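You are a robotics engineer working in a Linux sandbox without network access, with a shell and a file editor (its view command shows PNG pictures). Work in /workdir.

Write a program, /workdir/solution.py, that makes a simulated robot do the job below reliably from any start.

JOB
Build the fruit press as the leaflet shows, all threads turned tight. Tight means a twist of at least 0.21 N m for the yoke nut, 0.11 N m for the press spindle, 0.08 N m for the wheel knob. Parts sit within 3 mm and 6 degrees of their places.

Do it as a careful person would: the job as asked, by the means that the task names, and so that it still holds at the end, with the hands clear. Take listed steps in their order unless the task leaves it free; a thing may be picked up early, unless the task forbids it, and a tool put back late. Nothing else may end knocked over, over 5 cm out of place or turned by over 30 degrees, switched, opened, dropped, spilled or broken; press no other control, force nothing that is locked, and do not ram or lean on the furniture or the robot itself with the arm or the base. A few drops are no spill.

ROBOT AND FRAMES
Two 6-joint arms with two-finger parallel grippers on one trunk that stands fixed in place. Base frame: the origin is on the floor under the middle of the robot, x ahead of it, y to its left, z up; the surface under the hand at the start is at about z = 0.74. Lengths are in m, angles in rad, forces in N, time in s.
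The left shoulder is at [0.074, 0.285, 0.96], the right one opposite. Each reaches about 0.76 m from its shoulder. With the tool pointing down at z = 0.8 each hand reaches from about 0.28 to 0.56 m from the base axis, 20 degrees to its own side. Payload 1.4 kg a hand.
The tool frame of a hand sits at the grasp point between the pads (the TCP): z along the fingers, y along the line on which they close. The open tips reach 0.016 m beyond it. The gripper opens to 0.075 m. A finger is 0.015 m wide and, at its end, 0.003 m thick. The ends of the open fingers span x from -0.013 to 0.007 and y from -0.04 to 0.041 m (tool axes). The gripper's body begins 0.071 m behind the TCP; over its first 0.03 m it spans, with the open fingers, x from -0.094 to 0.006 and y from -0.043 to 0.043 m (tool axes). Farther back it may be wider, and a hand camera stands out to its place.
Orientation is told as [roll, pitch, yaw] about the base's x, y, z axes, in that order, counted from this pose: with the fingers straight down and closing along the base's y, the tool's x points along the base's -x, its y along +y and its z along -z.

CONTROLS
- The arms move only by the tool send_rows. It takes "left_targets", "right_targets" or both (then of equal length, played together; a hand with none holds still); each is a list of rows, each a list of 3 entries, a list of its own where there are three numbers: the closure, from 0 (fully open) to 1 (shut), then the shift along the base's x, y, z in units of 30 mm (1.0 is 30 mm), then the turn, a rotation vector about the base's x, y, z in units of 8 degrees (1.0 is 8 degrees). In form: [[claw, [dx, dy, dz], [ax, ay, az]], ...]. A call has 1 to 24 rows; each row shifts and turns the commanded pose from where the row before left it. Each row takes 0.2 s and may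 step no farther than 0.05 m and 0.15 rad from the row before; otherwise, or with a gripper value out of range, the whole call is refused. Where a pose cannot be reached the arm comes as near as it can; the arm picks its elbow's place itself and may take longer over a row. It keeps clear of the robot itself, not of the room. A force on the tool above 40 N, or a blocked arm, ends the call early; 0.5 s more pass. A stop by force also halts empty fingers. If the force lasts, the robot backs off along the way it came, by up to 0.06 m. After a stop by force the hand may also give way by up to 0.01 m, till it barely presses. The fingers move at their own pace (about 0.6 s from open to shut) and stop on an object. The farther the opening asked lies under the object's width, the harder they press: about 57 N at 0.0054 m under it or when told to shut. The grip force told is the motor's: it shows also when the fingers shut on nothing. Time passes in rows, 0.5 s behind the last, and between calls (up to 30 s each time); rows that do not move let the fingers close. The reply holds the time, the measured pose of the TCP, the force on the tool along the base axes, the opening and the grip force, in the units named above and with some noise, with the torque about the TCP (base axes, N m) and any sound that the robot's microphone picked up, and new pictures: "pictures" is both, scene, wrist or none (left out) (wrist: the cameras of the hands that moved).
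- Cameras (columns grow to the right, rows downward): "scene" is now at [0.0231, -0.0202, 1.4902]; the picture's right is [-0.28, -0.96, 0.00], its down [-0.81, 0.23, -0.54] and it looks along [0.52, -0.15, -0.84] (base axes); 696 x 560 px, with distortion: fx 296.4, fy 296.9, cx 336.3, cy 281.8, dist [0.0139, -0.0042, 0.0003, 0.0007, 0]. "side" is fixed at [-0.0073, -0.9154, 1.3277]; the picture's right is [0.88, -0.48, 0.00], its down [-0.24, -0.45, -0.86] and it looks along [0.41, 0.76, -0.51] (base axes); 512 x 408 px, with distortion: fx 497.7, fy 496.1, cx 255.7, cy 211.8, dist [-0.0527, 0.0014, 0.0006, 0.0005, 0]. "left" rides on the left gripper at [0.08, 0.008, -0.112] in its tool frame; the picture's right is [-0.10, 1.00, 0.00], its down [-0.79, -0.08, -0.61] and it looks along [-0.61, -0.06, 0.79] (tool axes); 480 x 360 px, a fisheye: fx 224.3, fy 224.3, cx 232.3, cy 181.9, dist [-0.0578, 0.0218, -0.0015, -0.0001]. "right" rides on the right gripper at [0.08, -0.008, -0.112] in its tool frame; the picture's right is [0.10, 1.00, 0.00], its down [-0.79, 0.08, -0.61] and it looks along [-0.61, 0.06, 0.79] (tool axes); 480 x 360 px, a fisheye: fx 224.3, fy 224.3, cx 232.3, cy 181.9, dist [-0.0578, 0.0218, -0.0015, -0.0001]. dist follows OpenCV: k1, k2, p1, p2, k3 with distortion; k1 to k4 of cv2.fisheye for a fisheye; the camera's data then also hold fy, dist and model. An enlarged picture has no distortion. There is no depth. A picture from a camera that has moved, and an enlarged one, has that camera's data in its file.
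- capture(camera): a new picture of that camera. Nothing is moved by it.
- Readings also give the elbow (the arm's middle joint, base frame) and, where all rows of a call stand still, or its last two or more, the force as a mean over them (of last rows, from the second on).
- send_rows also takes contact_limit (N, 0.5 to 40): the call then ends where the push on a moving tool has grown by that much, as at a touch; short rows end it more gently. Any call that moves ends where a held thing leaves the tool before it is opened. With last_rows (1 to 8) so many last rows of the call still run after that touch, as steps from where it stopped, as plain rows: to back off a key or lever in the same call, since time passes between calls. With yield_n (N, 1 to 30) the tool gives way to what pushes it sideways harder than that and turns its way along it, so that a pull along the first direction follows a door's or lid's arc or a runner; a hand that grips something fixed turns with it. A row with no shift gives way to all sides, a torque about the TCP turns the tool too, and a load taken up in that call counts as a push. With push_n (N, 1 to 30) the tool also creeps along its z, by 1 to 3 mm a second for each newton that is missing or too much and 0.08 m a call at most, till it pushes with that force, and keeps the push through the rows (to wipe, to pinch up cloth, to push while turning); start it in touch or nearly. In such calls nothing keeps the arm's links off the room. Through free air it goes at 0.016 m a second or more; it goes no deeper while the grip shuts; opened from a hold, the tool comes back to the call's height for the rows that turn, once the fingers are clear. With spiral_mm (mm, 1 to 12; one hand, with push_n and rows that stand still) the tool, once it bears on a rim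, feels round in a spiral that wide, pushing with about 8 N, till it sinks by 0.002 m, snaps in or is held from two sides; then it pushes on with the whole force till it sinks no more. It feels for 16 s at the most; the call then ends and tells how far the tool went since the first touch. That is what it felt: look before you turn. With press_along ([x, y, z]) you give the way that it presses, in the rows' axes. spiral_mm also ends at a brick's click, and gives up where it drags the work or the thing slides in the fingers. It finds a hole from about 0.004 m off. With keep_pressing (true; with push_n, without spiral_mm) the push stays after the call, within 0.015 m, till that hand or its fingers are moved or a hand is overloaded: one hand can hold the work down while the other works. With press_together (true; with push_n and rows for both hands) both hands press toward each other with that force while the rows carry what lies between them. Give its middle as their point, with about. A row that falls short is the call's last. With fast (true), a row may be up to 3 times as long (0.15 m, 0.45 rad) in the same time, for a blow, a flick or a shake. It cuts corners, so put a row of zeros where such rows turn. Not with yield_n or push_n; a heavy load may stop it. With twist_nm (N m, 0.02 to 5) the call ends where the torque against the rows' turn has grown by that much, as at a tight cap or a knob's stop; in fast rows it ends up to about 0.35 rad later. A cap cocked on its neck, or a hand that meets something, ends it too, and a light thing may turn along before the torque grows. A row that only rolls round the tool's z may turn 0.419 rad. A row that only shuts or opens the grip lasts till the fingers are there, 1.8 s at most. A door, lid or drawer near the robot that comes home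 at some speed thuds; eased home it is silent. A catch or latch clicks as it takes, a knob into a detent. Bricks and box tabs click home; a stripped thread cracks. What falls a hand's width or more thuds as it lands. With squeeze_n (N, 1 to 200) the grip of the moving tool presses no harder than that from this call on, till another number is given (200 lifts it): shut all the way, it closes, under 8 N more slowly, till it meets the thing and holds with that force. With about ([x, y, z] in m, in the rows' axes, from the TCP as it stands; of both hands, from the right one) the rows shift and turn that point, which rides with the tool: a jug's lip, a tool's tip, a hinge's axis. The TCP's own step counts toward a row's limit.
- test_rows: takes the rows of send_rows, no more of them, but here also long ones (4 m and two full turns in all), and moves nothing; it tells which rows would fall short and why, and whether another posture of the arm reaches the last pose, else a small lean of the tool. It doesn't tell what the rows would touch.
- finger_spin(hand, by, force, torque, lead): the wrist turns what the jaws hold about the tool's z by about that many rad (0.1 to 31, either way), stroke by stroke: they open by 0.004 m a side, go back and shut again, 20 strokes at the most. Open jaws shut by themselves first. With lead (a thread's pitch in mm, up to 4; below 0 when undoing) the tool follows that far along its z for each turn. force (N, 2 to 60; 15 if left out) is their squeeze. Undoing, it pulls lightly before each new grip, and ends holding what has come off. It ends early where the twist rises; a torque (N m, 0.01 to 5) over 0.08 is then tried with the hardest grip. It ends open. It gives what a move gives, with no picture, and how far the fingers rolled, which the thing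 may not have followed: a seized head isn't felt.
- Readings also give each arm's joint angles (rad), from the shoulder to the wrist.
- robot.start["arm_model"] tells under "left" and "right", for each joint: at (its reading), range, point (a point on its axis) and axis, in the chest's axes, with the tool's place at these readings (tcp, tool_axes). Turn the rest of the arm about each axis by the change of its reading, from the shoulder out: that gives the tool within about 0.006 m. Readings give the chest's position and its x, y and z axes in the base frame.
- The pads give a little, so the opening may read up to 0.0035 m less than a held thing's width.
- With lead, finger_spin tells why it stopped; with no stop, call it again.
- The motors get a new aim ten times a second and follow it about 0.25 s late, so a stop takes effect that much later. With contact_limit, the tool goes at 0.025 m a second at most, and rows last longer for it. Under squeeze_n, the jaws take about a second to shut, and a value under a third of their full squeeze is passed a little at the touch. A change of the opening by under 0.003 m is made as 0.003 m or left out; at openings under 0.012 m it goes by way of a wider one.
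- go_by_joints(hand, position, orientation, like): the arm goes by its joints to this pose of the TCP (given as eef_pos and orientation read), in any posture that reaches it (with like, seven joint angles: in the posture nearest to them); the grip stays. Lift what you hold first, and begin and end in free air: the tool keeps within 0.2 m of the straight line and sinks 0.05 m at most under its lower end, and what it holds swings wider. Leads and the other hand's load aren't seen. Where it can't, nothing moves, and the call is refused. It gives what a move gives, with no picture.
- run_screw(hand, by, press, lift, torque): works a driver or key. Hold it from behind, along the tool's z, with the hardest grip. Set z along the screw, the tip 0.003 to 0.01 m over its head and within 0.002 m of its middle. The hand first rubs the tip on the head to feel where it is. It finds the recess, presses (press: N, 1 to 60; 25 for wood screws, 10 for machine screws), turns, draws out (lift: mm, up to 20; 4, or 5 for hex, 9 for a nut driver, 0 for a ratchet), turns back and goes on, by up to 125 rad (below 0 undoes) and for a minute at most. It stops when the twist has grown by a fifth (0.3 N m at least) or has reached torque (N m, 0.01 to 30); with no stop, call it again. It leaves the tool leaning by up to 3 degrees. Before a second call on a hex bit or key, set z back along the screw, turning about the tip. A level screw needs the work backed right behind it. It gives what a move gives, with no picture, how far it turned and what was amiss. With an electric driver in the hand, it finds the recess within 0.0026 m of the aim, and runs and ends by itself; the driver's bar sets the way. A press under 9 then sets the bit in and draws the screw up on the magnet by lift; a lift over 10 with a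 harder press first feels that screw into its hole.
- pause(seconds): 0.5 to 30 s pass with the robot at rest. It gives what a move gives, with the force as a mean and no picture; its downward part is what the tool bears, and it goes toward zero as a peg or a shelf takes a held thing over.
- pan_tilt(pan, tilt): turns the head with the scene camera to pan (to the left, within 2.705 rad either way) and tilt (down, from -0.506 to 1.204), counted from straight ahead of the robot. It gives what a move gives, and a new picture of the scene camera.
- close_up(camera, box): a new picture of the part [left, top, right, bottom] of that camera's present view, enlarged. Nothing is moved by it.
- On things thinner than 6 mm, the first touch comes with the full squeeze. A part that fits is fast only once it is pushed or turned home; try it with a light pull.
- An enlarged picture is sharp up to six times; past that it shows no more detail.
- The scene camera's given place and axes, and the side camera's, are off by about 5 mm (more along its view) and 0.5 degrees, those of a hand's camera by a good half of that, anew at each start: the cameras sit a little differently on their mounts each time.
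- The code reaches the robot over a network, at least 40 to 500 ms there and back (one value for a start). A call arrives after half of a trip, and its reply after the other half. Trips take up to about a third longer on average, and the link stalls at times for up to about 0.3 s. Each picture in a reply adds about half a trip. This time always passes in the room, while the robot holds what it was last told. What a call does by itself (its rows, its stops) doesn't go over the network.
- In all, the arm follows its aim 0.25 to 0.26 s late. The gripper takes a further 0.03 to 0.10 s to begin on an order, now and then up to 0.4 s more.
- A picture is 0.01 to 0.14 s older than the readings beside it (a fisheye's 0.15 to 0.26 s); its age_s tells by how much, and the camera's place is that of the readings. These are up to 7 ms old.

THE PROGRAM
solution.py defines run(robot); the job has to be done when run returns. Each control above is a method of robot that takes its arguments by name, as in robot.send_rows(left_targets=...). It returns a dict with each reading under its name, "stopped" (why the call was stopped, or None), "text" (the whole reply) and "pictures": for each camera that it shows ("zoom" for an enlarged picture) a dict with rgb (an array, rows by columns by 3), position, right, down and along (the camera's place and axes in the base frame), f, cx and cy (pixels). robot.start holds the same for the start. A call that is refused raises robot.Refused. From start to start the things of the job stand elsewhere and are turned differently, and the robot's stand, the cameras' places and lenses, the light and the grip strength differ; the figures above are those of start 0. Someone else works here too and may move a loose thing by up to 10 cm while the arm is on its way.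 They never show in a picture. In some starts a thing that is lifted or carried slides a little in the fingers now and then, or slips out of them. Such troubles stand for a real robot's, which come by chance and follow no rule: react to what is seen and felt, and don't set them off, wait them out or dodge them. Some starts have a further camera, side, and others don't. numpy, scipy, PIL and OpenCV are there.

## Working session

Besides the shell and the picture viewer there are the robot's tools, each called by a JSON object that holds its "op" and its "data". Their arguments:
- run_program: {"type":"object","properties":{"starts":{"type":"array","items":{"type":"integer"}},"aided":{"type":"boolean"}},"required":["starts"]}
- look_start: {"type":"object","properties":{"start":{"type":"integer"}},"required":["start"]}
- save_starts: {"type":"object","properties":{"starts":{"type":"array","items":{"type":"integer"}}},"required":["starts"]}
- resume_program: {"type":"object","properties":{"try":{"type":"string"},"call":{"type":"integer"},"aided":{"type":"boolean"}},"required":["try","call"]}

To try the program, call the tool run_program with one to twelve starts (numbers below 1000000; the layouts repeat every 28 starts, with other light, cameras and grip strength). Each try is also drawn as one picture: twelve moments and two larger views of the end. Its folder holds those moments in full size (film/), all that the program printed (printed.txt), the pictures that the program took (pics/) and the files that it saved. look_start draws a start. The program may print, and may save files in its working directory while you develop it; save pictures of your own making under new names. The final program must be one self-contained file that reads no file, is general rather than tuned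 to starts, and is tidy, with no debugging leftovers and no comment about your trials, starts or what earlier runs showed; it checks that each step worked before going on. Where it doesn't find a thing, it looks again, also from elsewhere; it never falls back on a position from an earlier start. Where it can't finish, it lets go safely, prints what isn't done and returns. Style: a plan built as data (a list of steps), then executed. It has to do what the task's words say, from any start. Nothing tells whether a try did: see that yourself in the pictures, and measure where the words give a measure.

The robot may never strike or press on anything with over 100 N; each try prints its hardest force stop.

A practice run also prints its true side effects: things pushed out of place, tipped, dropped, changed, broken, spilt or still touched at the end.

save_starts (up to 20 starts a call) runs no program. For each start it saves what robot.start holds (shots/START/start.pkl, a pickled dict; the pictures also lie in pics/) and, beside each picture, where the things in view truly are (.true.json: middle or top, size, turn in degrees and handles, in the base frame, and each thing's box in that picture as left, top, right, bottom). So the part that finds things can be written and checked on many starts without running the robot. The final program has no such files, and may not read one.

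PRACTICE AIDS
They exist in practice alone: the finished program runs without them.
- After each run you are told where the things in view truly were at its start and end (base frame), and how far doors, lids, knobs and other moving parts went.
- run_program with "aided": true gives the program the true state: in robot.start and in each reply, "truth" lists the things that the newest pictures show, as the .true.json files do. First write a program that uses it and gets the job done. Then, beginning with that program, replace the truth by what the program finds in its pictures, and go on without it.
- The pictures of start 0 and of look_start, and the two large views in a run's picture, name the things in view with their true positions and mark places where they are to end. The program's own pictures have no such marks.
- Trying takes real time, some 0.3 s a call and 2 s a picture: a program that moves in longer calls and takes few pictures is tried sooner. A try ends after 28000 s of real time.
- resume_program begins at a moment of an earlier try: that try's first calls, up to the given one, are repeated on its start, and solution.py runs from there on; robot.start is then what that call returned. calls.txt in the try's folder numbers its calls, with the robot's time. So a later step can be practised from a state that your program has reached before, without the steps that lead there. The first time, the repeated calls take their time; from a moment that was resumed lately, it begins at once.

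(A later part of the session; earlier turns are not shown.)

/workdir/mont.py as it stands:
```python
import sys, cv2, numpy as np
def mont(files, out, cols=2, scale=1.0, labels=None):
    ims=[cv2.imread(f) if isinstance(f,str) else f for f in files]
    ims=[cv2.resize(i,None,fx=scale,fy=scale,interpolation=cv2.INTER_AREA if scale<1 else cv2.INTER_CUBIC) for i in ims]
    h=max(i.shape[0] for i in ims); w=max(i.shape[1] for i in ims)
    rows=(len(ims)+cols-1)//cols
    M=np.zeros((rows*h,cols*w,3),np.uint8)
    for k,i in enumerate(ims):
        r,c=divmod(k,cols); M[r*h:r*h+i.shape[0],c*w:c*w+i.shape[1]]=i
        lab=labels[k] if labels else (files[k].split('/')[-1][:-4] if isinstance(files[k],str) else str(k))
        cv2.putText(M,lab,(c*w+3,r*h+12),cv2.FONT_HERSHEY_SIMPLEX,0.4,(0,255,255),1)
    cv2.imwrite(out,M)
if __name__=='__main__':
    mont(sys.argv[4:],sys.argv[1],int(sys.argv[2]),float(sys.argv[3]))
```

View /workdir/v/s0.png

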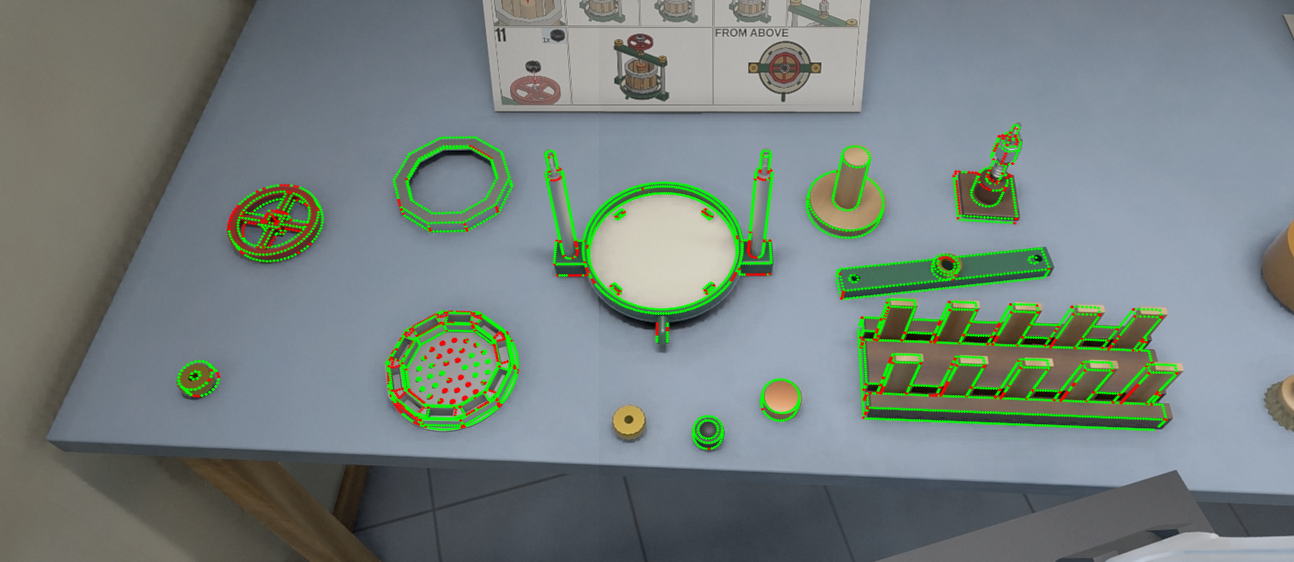

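{"op": "run_program", "data": {"starts": [12,13,14,15,16,17,18,19]}}

```text
start 12: the program ran to its end; ended at 8 s after 17 calls; force stops 0; side effects: none; picture: runs/011_start12/film.png
truly, at the start (base frame, m): press base middle [0.466, 0.152, 0.826], turned -51.0 degrees; sieve base middle [0.261, 0.312, 0.749], turned -73.0 degrees; beech stave middle [0.446, -0.133, 0.786], turned 36.0 degrees; beech stave middle [0.478, -0.178, 0.786], turned 36.0 degrees; beech stave middle [0.51, -0.223, 0.786], turned 36.0 degrees; beech stave middle [0.542, -0.267, 0.786], turned 36.0 degrees; beech stave middle [0.574, -0.312, 0.786], turned 36.0 degrees; beech stave middle [0.492, -0.101, 0.786], turned 36.0 degrees; beech stave middle [0.524, -0.145, 0.786], turned 36.0 degrees; beech stave middle [0.556, -0.19, 0.786], turned 36.0 degrees; beech stave middle [0.588, -0.235, 0.786], turned 36.0 degrees; beech stave middle [0.62, -0.28, 0.786], turned 36.0 degrees; top hoop middle [0.417, 0.341, 0.747], turned -64.0 degrees; press block middle [0.658, 0.036, 0.782], turned -59.0 degrees; thrust cap middle [0.4, -0.025, 0.748], turned -52.0 degrees; press yoke middle [0.576, -0.141, 0.752], turned -53.0 degrees
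truly, at the end (base frame, m): press base middle [0.466, 0.152, 0.826], turned -51.0 degrees; sieve base middle [0.261, 0.312, 0.749], turned -73.0 degrees; beech stave middle [0.446, -0.133, 0.786], turned 36.0 degrees; beech stave middle [0.478, -0.178, 0.786], turned 36.0 degrees; beech stave middle [0.51, -0.223, 0.786], turned 36.0 degrees; beech stave middle [0.542, -0.267, 0.786], turned 36.0 degrees; beech stave middle [0.574, -0.312, 0.786], turned 36.0 degrees; beech stave middle [0.492, -0.101, 0.786], turned 36.0 degrees; beech stave middle [0.524, -0.145, 0.786], turned 36.0 degrees; beech stave middle [0.556, -0.19, 0.786], turned 36.0 degrees; beech stave middle [0.588, -0.235, 0.786], turned 36.0 degrees; beech stave middle [0.62, -0.28, 0.786], turned 36.0 degrees; top hoop middle [0.417, 0.341, 0.747], turned -64.0 degrees; press block middle [0.658, 0.036, 0.782], turned -59.0 degrees; thrust cap middle [0.4, -0.025, 0.748], turned -52.0 degrees; press yoke middle [0.576, -0.141, 0.752], turned -53.0 degrees
['hoop', 'hand wheel']

start 13: the program ran to its end; ended at 6 s after 17 calls; force stops 0; side effects: none; picture: runs/011_start13/film.png
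truly, at the start (base frame, m): press base middle [0.57, -0.081, 0.826], turned -109.0 degrees; sieve base middle [0.518, 0.142, 0.749], turned 167.0 degrees; beech stave middle [0.362, -0.262, 0.786], turned -19.0 degrees; beech stave middle [0.344, -0.314, 0.786], turned -19.0 degrees; beech stave middle [0.327, -0.367, 0.786], turned -19.0 degrees; beech stave middle [0.309, -0.419, 0.786], turned -19.0 degrees; beech stave middle [0.292, -0.471, 0.786], turned -19.0 degrees; beech stave middle [0.415, -0.28, 0.786], turned -19.0 degrees; beech stave middle [0.397, -0.332, 0.786], turned -19.0 degrees; beech stave middle [0.38, -0.384, 0.786], turned -19.0 degrees; beech stave middle [0.362, -0.437, 0.786], turned -19.0 degrees; beech stave middle [0.345, -0.489, 0.786], turned -19.0 degrees; top hoop middle [0.721, 0.105, 0.747], turned -112.0 degrees; press block middle [0.658, -0.298, 0.782], turned 24.0 degrees; thrust cap middle [0.405, -0.169, 0.748], turned -102.0 degrees; press yoke middle [0.479, -0.345, 0.752], turned -99.0 degrees
truly, at the end (base frame, m): press base middle [0.57, -0.081, 0.826], turned -109.0 degrees; sieve base middle [0.518, 0.142, 0.749], turned 167.0 degrees; beech stave middle [0.362, -0.262, 0.786], turned -19.0 degrees; beech stave middle [0.344, -0.314, 0.786], turned -19.0 degrees; beech stave middle [0.327, -0.367, 0.786], turned -19.0 degrees; beech stave middle [0.309, -0.419, 0.786], turned -19.0 degrees; beech stave middle [0.292, -0.471, 0.786], turned -19.0 degrees; beech stave middle [0.415, -0.28, 0.786], turned -19.0 degrees; beech stave middle [0.397, -0.332, 0.786], turned -19.0 degrees; beech stave middle [0.38, -0.384, 0.786], turned -19.0 degrees; beech stave middle [0.362, -0.437, 0.786], turned -19.0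 degrees; beech stave middle [0.345, -0.489, 0.786], turned -19.0 degrees; top hoop middle [0.721, 0.105, 0.747], turned -112.0 degrees; press block middle [0.658, -0.298, 0.782], turned 24.0 degrees; thrust cap middle [0.405, -0.169, 0.748], turned -102.0 degrees; press yoke middle [0.479, -0.345, 0.752], turned -99.0 degrees
['hoop']

start 14: the program ran to its end; ended at 8 s after 14 calls; force stops 0; side effects: none; picture: runs/011_start14/film.png
truly, at the start (base frame, m): press base middle [0.47, -0.181, 0.826], turned -109.0 degrees; sieve base middle [0.496, 0.077, 0.749], turned -108.0 degrees; beech stave middle [0.254, -0.374, 0.786], turned -2.0 degrees; beech stave middle [0.252, -0.429, 0.786], turned -2.0 degrees; beech stave middle [0.251, -0.484, 0.786], turned -2.0 degrees; beech stave middle [0.249, -0.539, 0.786], turned -2.0 degrees; beech stave middle [0.248, -0.594, 0.786], turned -2.0 degrees; beech stave middle [0.31, -0.376, 0.786], turned -2.0 degrees; beech stave middle [0.308, -0.431, 0.786], turned -2.0 degrees; beech stave middle [0.307, -0.486, 0.786], turned -2.0 degrees; beech stave middle [0.305, -0.54, 0.786], turned -2.0 degrees; beech stave middle [0.304, -0.595, 0.786], turned -2.0 degrees; top hoop middle [0.617, -0.026, 0.747], turned -121.0 degrees; press block middle [0.544, -0.39, 0.782], turned -5.0 degrees; thrust cap middle [0.255, -0.302, 0.748], turned 174.0 degrees; press yoke middle [0.375, -0.47, 0.752], turned -95.0 degrees
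truly, at the end (base frame, m): press base middle [0.47, -0.181, 0.826], turned -109.0 degrees; sieve base middle [0.496, 0.077, 0.749], turned -108.0 degrees; beech stave middle [0.254, -0.374, 0.786], turned -2.0 degrees; beech stave middle [0.252, -0.429, 0.786], turned -2.0 degrees; beech stave middle [0.251, -0.484, 0.786], turned -2.0 degrees; beech stave middle [0.249, -0.539, 0.786], turned -2.0 degrees; beech stave middle [0.248, -0.594, 0.786], turned -2.0 degrees; beech stave middle [0.31, -0.376, 0.786], turned -2.0 degrees; beech stave middle [0.308, -0.431, 0.786], turned -2.0 degrees; beech stave middle [0.307, -0.486, 0.786], turned -2.0 degrees; beech stave middle [0.305, -0.54, 0.786], turned -2.0 degrees; beech stave middle [0.304, -0.595, 0.786], turned -2.0 degrees; top hoop middle [0.617, -0.026, 0.747], turned -121.0 degrees; press block middle [0.544, -0.39, 0.782], turned -5.0 degrees; thrust cap middle [0.255, -0.302, 0.748], turned 174.0 degrees; press yoke middle [0.375, -0.47, 0.752], turned -95.0 degrees
['rack', 'hoop', 'stave 1', 'stave 2', 'stave 3', 'stave 4', 'stave 5', 'stave 6', 'stave 7', 'stave 8', 'stave 9', 'stave 10']

start 15: the program ran to its end; ended at 8 s after 17 calls; force stops 0; side effects: none; picture: runs/011_start15/film.png
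truly, at the start (base frame, m): press base middle [0.47, -0.081, 0.826], turned -109.0 degrees; sieve base middle [0.421, 0.15, 0.749], turned 99.0 degrees; beech stave middle [0.275, -0.225, 0.786], turned -19.0 degrees; beech stave middle [0.257, -0.277, 0.786], turned -19.0 degrees; beech stave middle [0.239, -0.329, 0.786], turned -19.0 degrees; beech stave middle [0.221, -0.381, 0.786], turned -19.0 degrees; beech stave middle [0.203, -0.433, 0.786], turned -19.0 degrees; beech stave middle [0.328, -0.243, 0.786], turned -19.0 degrees; beech stave middle [0.31, -0.295, 0.786], turned -19.0 degrees; beech stave middle [0.292, -0.347, 0.786], turned -19.0 degrees; beech stave middle [0.274, -0.399, 0.786], turned -19.0 degrees; beech stave middle [0.256, -0.451, 0.786], turned -19.0 degrees; top hoop middle [0.597, 0.102, 0.747], turned -120.0 degrees; press block middle [0.539, -0.285, 0.782], turned 14.0 degrees; thrust cap middle [0.305, -0.134, 0.748], turned 171.0 degrees; press yoke middle [0.384, -0.343, 0.752], turned -96.0 degrees
truly, at the end (base frame, m): press base middle [0.47, -0.081, 0.826], turned -109.0 degrees; sieve base middle [0.421, 0.15, 0.749], turned 99.0 degrees; beech stave middle [0.275, -0.225, 0.786], turned -19.0 degrees; beech stave middle [0.257, -0.277, 0.786], turned -19.0 degrees; beech stave middle [0.239, -0.329, 0.786], turned -19.0 degrees; beech stave middle [0.221, -0.381, 0.786], turned -19.0 degrees; beech stave middle [0.203, -0.433, 0.786], turned -19.0 degrees; beech stave middle [0.328, -0.243, 0.786], turned -19.0 degrees; beech stave middle [0.31, -0.295, 0.786], turned -19.0 degrees; beech stave middle [0.292, -0.347, 0.786], turned -19.0 degrees; beech stave middle [0.274, -0.399, 0.786], turned -19.0 degrees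; beech stave middle [0.256, -0.451, 0.786], turned -19.0 degrees; top hoop middle [0.597, 0.102, 0.747], turned -120.0 degrees; press block middle [0.539, -0.285, 0.782], turned 14.0 degrees; thrust cap middle [0.305, -0.134, 0.748], turned 171.0 degrees; press yoke middle [0.384, -0.343, 0.752], turned -96.0 degrees
['hoop']

start 16: the program ran to its end; ended at 7 s after 14 calls; force stops 0; side effects: none; picture: runs/011_start16/film.png
truly, at the start (base frame, m): press base middle [0.586, -0.108, 0.826], turned -108.0 degrees; sieve base middle [0.563, 0.124, 0.749], turned -20.0 degrees; beech stave middle [0.376, -0.312, 0.786], turned -25.0 degrees; beech stave middle [0.352, -0.362, 0.786], turned -25.0 degrees; beech stave middle [0.329, -0.412, 0.786], turned -25.0 degrees; beech stave middle [0.306, -0.462, 0.786], turned -25.0 degrees; beech stave middle [0.282, -0.512, 0.786], turned -25.0 degrees; beech stave middle [0.426, -0.336, 0.786], turned -25.0 degrees; beech stave middle [0.403, -0.386, 0.786], turned -25.0 degrees; beech stave middle [0.38, -0.436, 0.786], turned -25.0 degrees; beech stave middle [0.356, -0.485, 0.786], turned -25.0 degrees; beech stave middle [0.333, -0.535, 0.786], turned -25.0 degrees; top hoop middle [0.758, 0.175, 0.747], turned 96.0 degrees; press block middle [0.657, -0.411, 0.782], turned -163.0 degrees; thrust cap middle [0.37, -0.224, 0.748], turned -138.0 degrees; press yoke middle [0.473, -0.372, 0.752], turned -109.0 degrees
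truly, at the end (base frame, m): press base middle [0.586, -0.108, 0.826], turned -108.0 degrees; sieve base middle [0.563, 0.124, 0.749], turned -20.0 degrees; beech stave middle [0.376, -0.312, 0.786], turned -25.0 degrees; beech stave middle [0.352, -0.362, 0.786], turned -25.0 degrees; beech stave middle [0.329, -0.412, 0.786], turned -25.0 degrees; beech stave middle [0.306, -0.462, 0.786], turned -25.0 degrees; beech stave middle [0.282, -0.512, 0.786], turned -25.0 degrees; beech stave middle [0.426, -0.336, 0.786], turned -25.0 degrees; beech stave middle [0.403, -0.386, 0.786], turned -25.0 degrees; beech stave middle [0.38, -0.436, 0.786], turned -25.0 degrees; beech stave middle [0.356, -0.485, 0.786], turned -25.0 degrees; beech stave middle [0.333, -0.535, 0.786], turned -25.0 degrees; top hoop middle [0.758, 0.175, 0.747], turned 96.0 degrees; press block middle [0.657, -0.411, 0.782], turned -163.0 degrees; thrust cap middle [0.37, -0.224, 0.748], turned -138.0 degrees; press yoke middle [0.473, -0.372, 0.752], turned -109.0 degrees
['hoop']

start 17: the program ran to its end; ended at 8 s after 17 calls; force stops 0; side effects: none; picture: runs/011_start17/film.png
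truly, at the start (base frame, m): press base middle [0.477, -0.128, 0.826], turned -110.0 degrees; sieve base middle [0.476, 0.115, 0.749], turned -114.0 degrees; beech stave middle [0.262, -0.336, 0.786], turned -13.0 degrees; beech stave middle [0.25, -0.39, 0.786], turned -13.0 degrees; beech stave middle [0.237, -0.443, 0.786], turned -13.0 degrees; beech stave middle [0.225, -0.497, 0.786], turned -13.0 degrees; beech stave middle [0.212, -0.55, 0.786], turned -13.0 degrees; beech stave middle [0.317, -0.349, 0.786], turned -13.0 degrees; beech stave middle [0.305, -0.402, 0.786], turned -13.0 degrees; beech stave middle [0.292, -0.456, 0.786], turned -13.0 degrees; beech stave middle [0.279, -0.51, 0.786], turned -13.0 degrees; beech stave middle [0.267, -0.563, 0.786], turned -13.0 degrees; top hoop middle [0.586, 0.046, 0.747], turned -109.0 degrees; press block middle [0.562, -0.359, 0.782], turned 116.0 degrees; thrust cap middle [0.243, -0.22, 0.748], turned 34.0 degrees; press yoke middle [0.374, -0.408, 0.752], turned -106.0 degrees
truly, at the end (base frame, m): press base middle [0.477, -0.128, 0.826], turned -110.0 degrees; sieve base middle [0.476, 0.115, 0.749], turned -114.0 degrees; beech stave middle [0.262, -0.336, 0.786], turned -13.0 degrees; beech stave middle [0.25, -0.39, 0.786], turned -13.0 degrees; beech stave middle [0.237, -0.443, 0.786], turned -13.0 degrees; beech stave middle [0.225, -0.497, 0.786], turned -13.0 degrees; beech stave middle [0.212, -0.55, 0.786], turned -13.0 degrees; beech stave middle [0.317, -0.349, 0.786], turned -13.0 degrees; beech stave middle [0.305, -0.402, 0.786], turned -13.0 degrees; beech stave middle [0.292, -0.456, 0.786], turned -13.0 degrees; beech stave middle [0.279, -0.51, 0.786], turned -13.0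 degrees; beech stave middle [0.267, -0.563, 0.786], turned -13.0 degrees; top hoop middle [0.586, 0.046, 0.747], turned -109.0 degrees; press block middle [0.562, -0.359, 0.782], turned 116.0 degrees; thrust cap middle [0.243, -0.22, 0.748], turned 34.0 degrees; press yoke middle [0.374, -0.408, 0.752], turned -106.0 degrees
['rack', 'hoop', 'thrust cap', 'first nut', 'second nut', 'stave 1', 'stave 2', 'stave 3', 'stave 4', 'stave 5', 'stave 6', 'stave 7', 'stave 8', 'stave 9', 'stave 10']

start 18: the program ran to its end; ended at 12 s after 17 calls; force stops 0; side effects: none; picture: runs/011_start18/film.png
truly, at the start (base frame, m): press base middle [0.469, -0.177, 0.826], turned -104.0 degrees; sieve base middle [0.48, 0.072, 0.749], turned -86.0 degrees; beech stave middle [0.273, -0.339, 0.786], turned -15.0 degrees; beech stave middle [0.259, -0.392, 0.786], turned -15.0 degrees; beech stave middle [0.244, -0.445, 0.786], turned -15.0 degrees; beech stave middle [0.23, -0.498, 0.786], turned -15.0 degrees; beech stave middle [0.216, -0.551, 0.786], turned -15.0 degrees; beech stave middle [0.327, -0.353, 0.786], turned -15.0 degrees; beech stave middle [0.313, -0.406, 0.786], turned -15.0 degrees; beech stave middle [0.298, -0.459, 0.786], turned -15.0 degrees; beech stave middle [0.284, -0.512, 0.786], turned -15.0 degrees; beech stave middle [0.27, -0.565, 0.786], turned -15.0 degrees; top hoop middle [0.586, -0.004, 0.747], turned -109.0 degrees; press block middle [0.56, -0.442, 0.782], turned 34.0 degrees; thrust cap middle [0.301, -0.244, 0.748], turned -103.0 degrees; press yoke middle [0.365, -0.471, 0.752], turned -99.0 degrees
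truly, at the end (base frame, m): press base middle [0.469, -0.177, 0.826], turned -104.0 degrees; sieve base middle [0.48, 0.072, 0.749], turned -86.0 degrees; beech stave middle [0.273, -0.339, 0.786], turned -15.0 degrees; beech stave middle [0.259, -0.392, 0.786], turned -15.0 degrees; beech stave middle [0.244, -0.445, 0.786], turned -15.0 degrees; beech stave middle [0.23, -0.498, 0.786], turned -15.0 degrees; beech stave middle [0.216, -0.551, 0.786], turned -15.0 degrees; beech stave middle [0.327, -0.353, 0.786], turned -15.0 degrees; beech stave middle [0.313, -0.406, 0.786], turned -15.0 degrees; beech stave middle [0.298, -0.459, 0.786], turned -15.0 degrees; beech stave middle [0.284, -0.512, 0.786], turned -15.0 degrees; beech stave middle [0.27, -0.565, 0.786], turned -15.0 degrees; top hoop middle [0.586, -0.004, 0.747], turned -109.0 degrees; press block middle [0.56, -0.442, 0.782], turned 34.0 degrees; thrust cap middle [0.301, -0.244, 0.748], turned -103.0 degrees; press yoke middle [0.365, -0.471, 0.752], turned -99.0 degrees
['hoop']

start 19: the program ran to its end; ended at 6 s after 14 calls; force stops 0; side effects: none; picture: runs/011_start19/film.png
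truly, at the start (base frame, m): press base middle [0.483, -0.181, 0.826], turned -101.0 degrees; sieve base middle [0.452, 0.065, 0.749], turned -135.0 degrees; beech stave middle [0.274, -0.325, 0.786], turned -19.0 degrees; beech stave middle [0.256, -0.377, 0.786], turned -19.0 degrees; beech stave middle [0.239, -0.429, 0.786], turned -19.0 degrees; beech stave middle [0.221, -0.481, 0.786], turned -19.0 degrees; beech stave middle [0.203, -0.533, 0.786], turned -19.0 degrees; beech stave middle [0.327, -0.343, 0.786], turned -19.0 degrees; beech stave middle [0.309, -0.395, 0.786], turned -19.0 degrees; beech stave middle [0.291, -0.447, 0.786], turned -19.0 degrees; beech stave middle [0.274, -0.499, 0.786], turned -19.0 degrees; beech stave middle [0.256, -0.551, 0.786], turned -19.0 degrees; top hoop middle [0.685, 0.034, 0.747], turned -171.0 degrees; press block middle [0.467, -0.405, 0.782], turned 9.0 degrees; thrust cap middle [0.308, -0.25, 0.748], turned -42.0 degrees; press yoke middle [0.353, -0.443, 0.752], turned -96.0 degrees
truly, at the end (base frame, m): press base middle [0.483, -0.181, 0.826], turned -101.0 degrees; sieve base middle [0.452, 0.065, 0.749], turned -135.0 degrees; beech stave middle [0.274, -0.325, 0.786], turned -19.0 degrees; beech stave middle [0.256, -0.377, 0.786], turned -19.0 degrees; beech stave middle [0.239, -0.429, 0.786], turned -19.0 degrees; beech stave middle [0.221, -0.481, 0.786], turned -19.0 degrees; beech stave middle [0.203, -0.533, 0.786], turned -19.0 degrees; beech stave middle [0.327, -0.343, 0.786], turned -19.0 degrees; beech stave middle [0.309, -0.395, 0.786], turned -19.0 degrees; beech stave middle [0.291, -0.447, 0.786], turned -19.0 degrees; beech stave middle [0.274, -0.499, 0.786], turned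 -19.0 degrees; beech stave middle [0.256, -0.551, 0.786], turned -19.0 degrees; top hoop middle [0.685, 0.034, 0.747], turned -171.0 degrees; press block middle [0.467, -0.405, 0.782], turned 9.0 degrees; thrust cap middle [0.308, -0.25, 0.748], turned -42.0 degrees; press yoke middle [0.353, -0.443, 0.752], turned -96.0 degrees
[]
```

```bash
cd /workdir && python3 mont.py v/a.png 2 1 runs/003_start0/pics/05[5-8]_zoom.png && python3 mont.py v/b.png 4 0.85 runs/004_start0/pics/0*_zoom.png && ls runs/00[5679]_start0/pics/*.png | wc -l
```

```text
30
```

View /workdir/v/b.png

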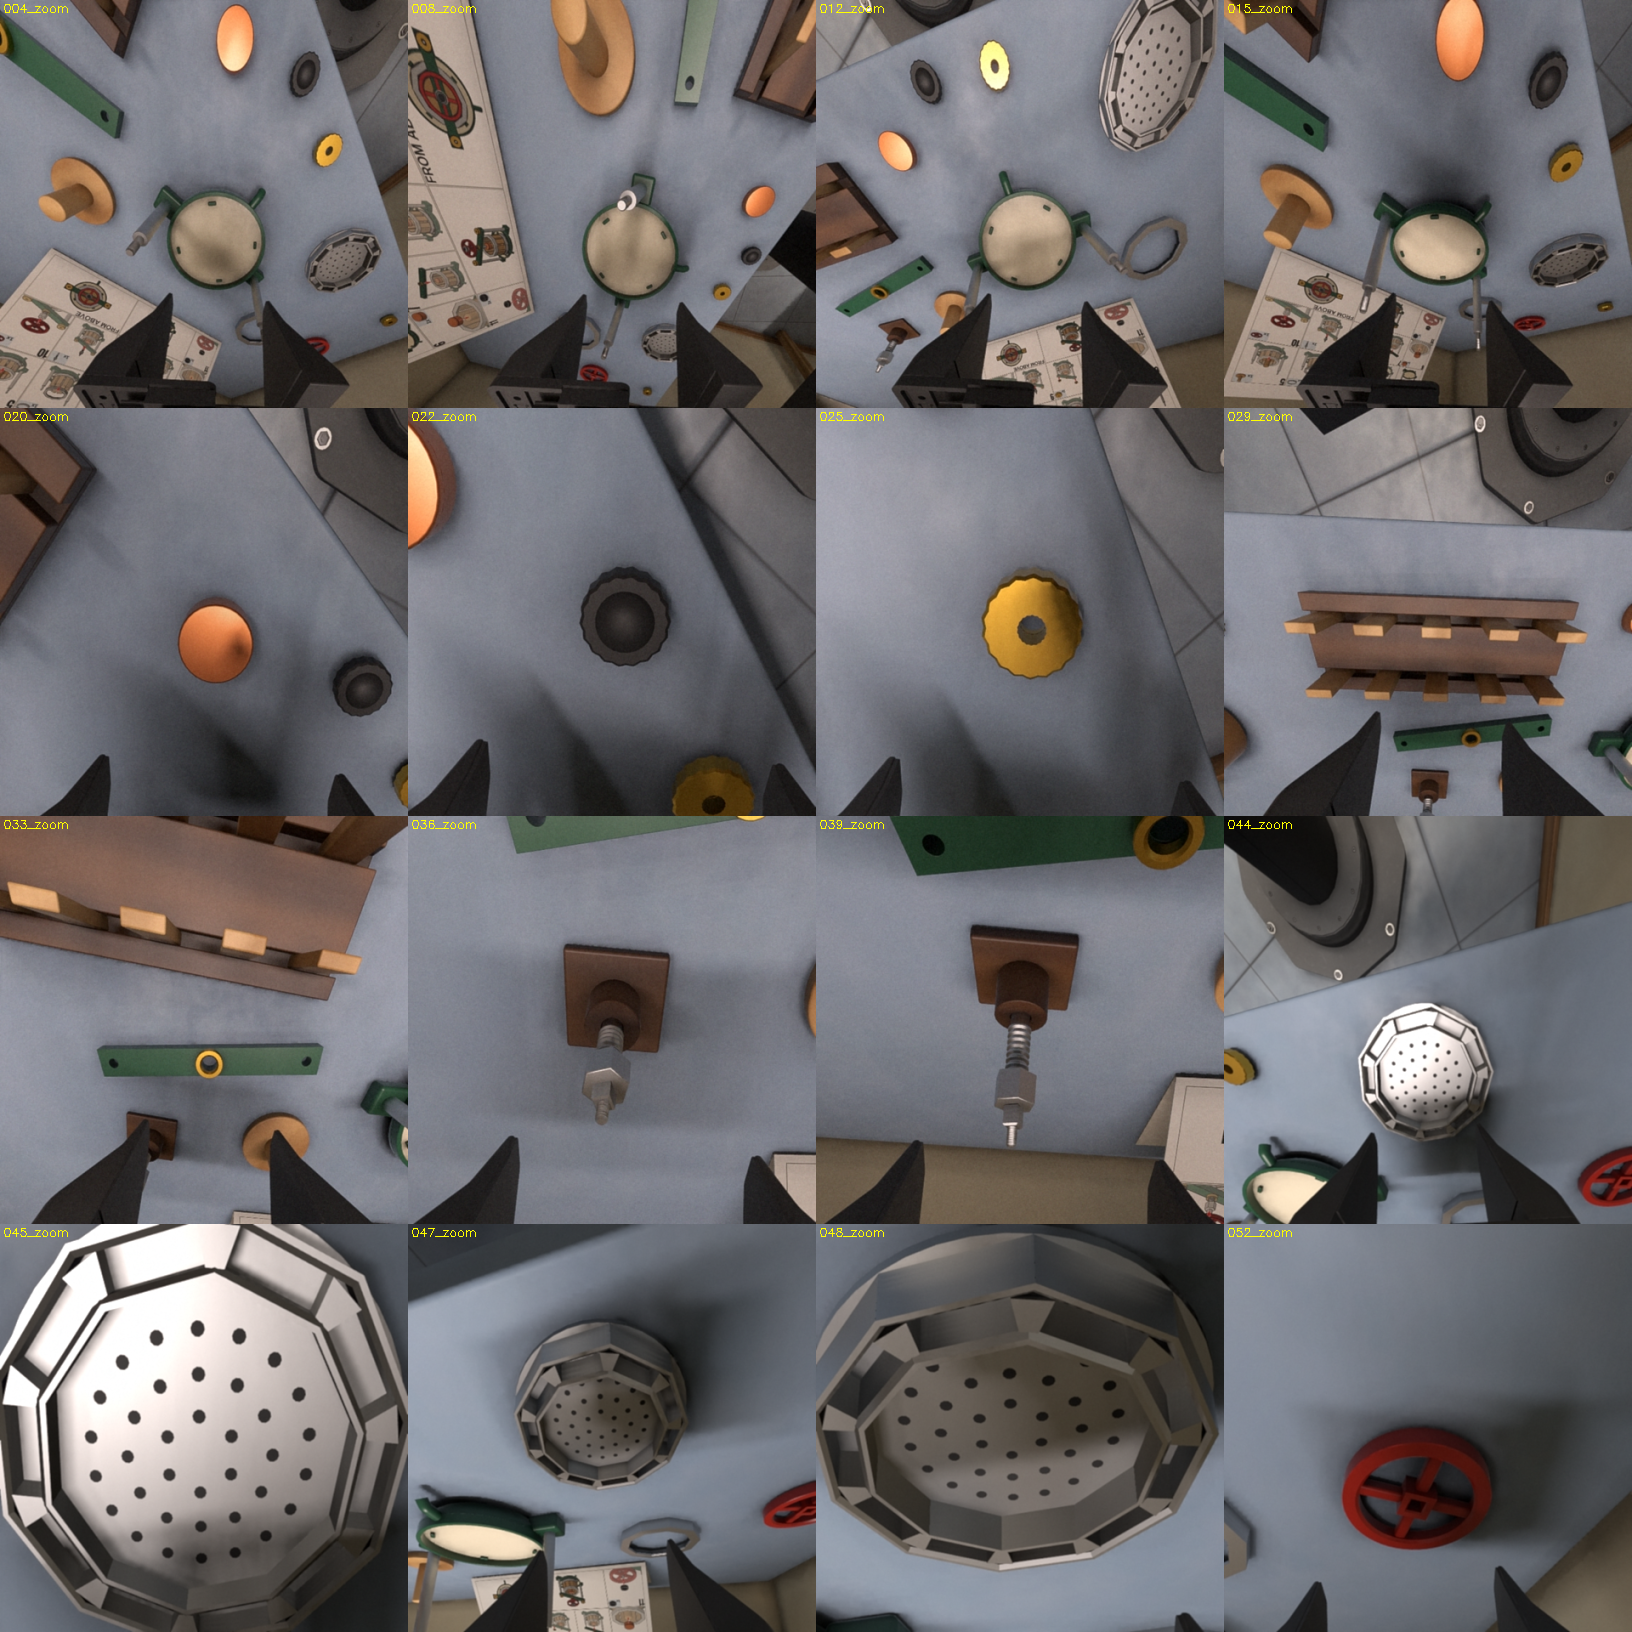

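View /workdir/v/a.png

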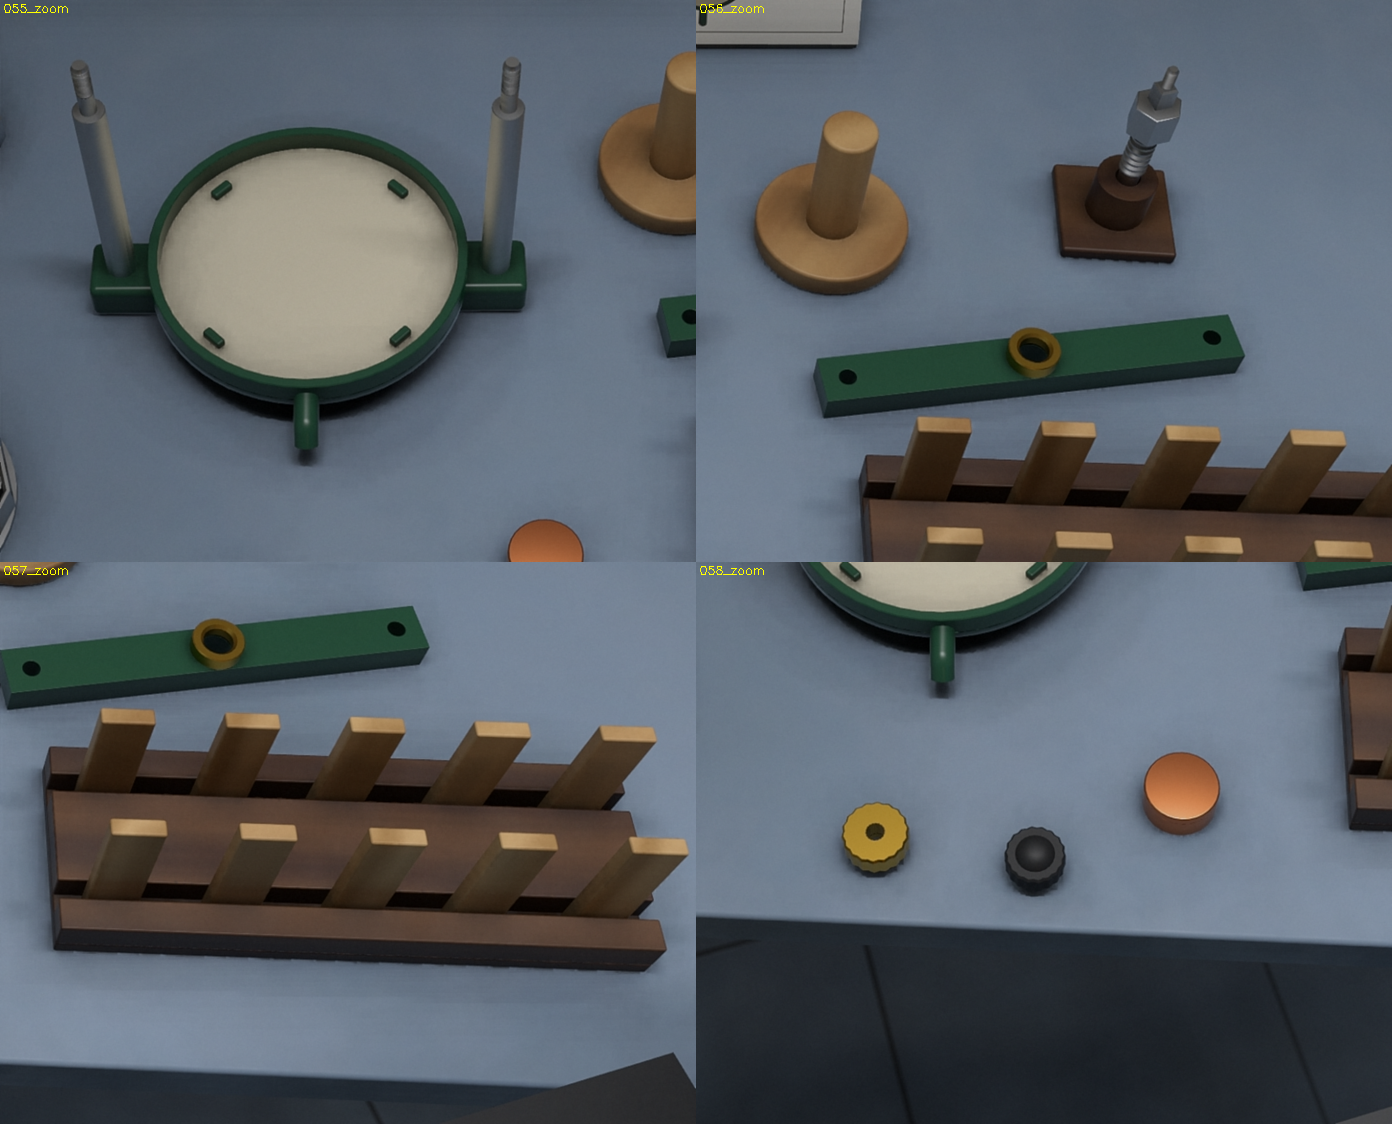

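```bash
cd /workdir && python3 mont.py v/a.png 3 0.9 runs/002_start0/pics/00*_zoom.png && python3 mont.py v/b.png 3 0.8 runs/003_start0/pics/059_zoom.png runs/003_start0/pics/06*_zoom.png runs/005_start0/pics/*zoom.png; ls runs/005_start0/pics/*png runs/009_start0/pics/*png
```

```text
runs/005_start0/pics/000_left.png
runs/005_start0/pics/000_right.png
runs/005_start0/pics/000_scene.png
runs/005_start0/pics/000_side.png
runs/005_start0/pics/005_right.png
runs/005_start0/pics/007_right.png
runs/005_start0/pics/018_right.png
runs/005_start0/pics/019_scene.png
runs/009_start0/pics/000_left.png
runs/009_start0/pics/000_right.png
runs/009_start0/pics/000_scene.png
runs/009_start0/pics/000_side.png
runs/009_start0/pics/003_zoom.png
runs/009_start0/pics/004_right.png
runs/009_start0/pics/008_zoom.png
runs/009_start0/pics/009_right.png
runs/009_start0/pics/012_zoom.png
runs/009_start0/pics/013_right.png
runs/009_start0/pics/015_zoom.png
runs/009_start0/pics/017_zoom.png[ WARN:0@0.045] global loadsave.cpp:275 findDecoder imread_('runs/005_start0/pics/*zoom.png'): can't open/read file: check file path/integrity
Traceback (most recent call last):
  File "/workdir/mont.py", line 14, in <module>
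    mont(sys.argv[4:],sys.argv[1],int(sys.argv[2]),float(sys.argv[3]))
    ~~~~^^^^^^^^^^^^^^^^^^^^^^^^^^^^^^^^^^^^^^^^^^^^^^^^^^^^^^^^^^^^^^
  File "/workdir/mont.py", line 4, in mont
    ims=[cv2.resize(i,None,fx=scale,fy=scale,interpolation=cv2.INTER_AREA if scale<1 else cv2.INTER_CUBIC) for i in ims]
         ~~~~~~~~~~^^^^^^^^^^^^^^^^^^^^^^^^^^^^^^^^^^^^^^^^^^^^^^^^^^^^^^^^^^^^^^^^^^^^^^^^^^^^^^^^^^^^^^^
cv2.error: OpenCV(4.12.0) /io/opencv/modules/imgproc/src/resize.cpp:4208: error: (-215:Assertion failed) !ssize.empty() in function 'resize'
```

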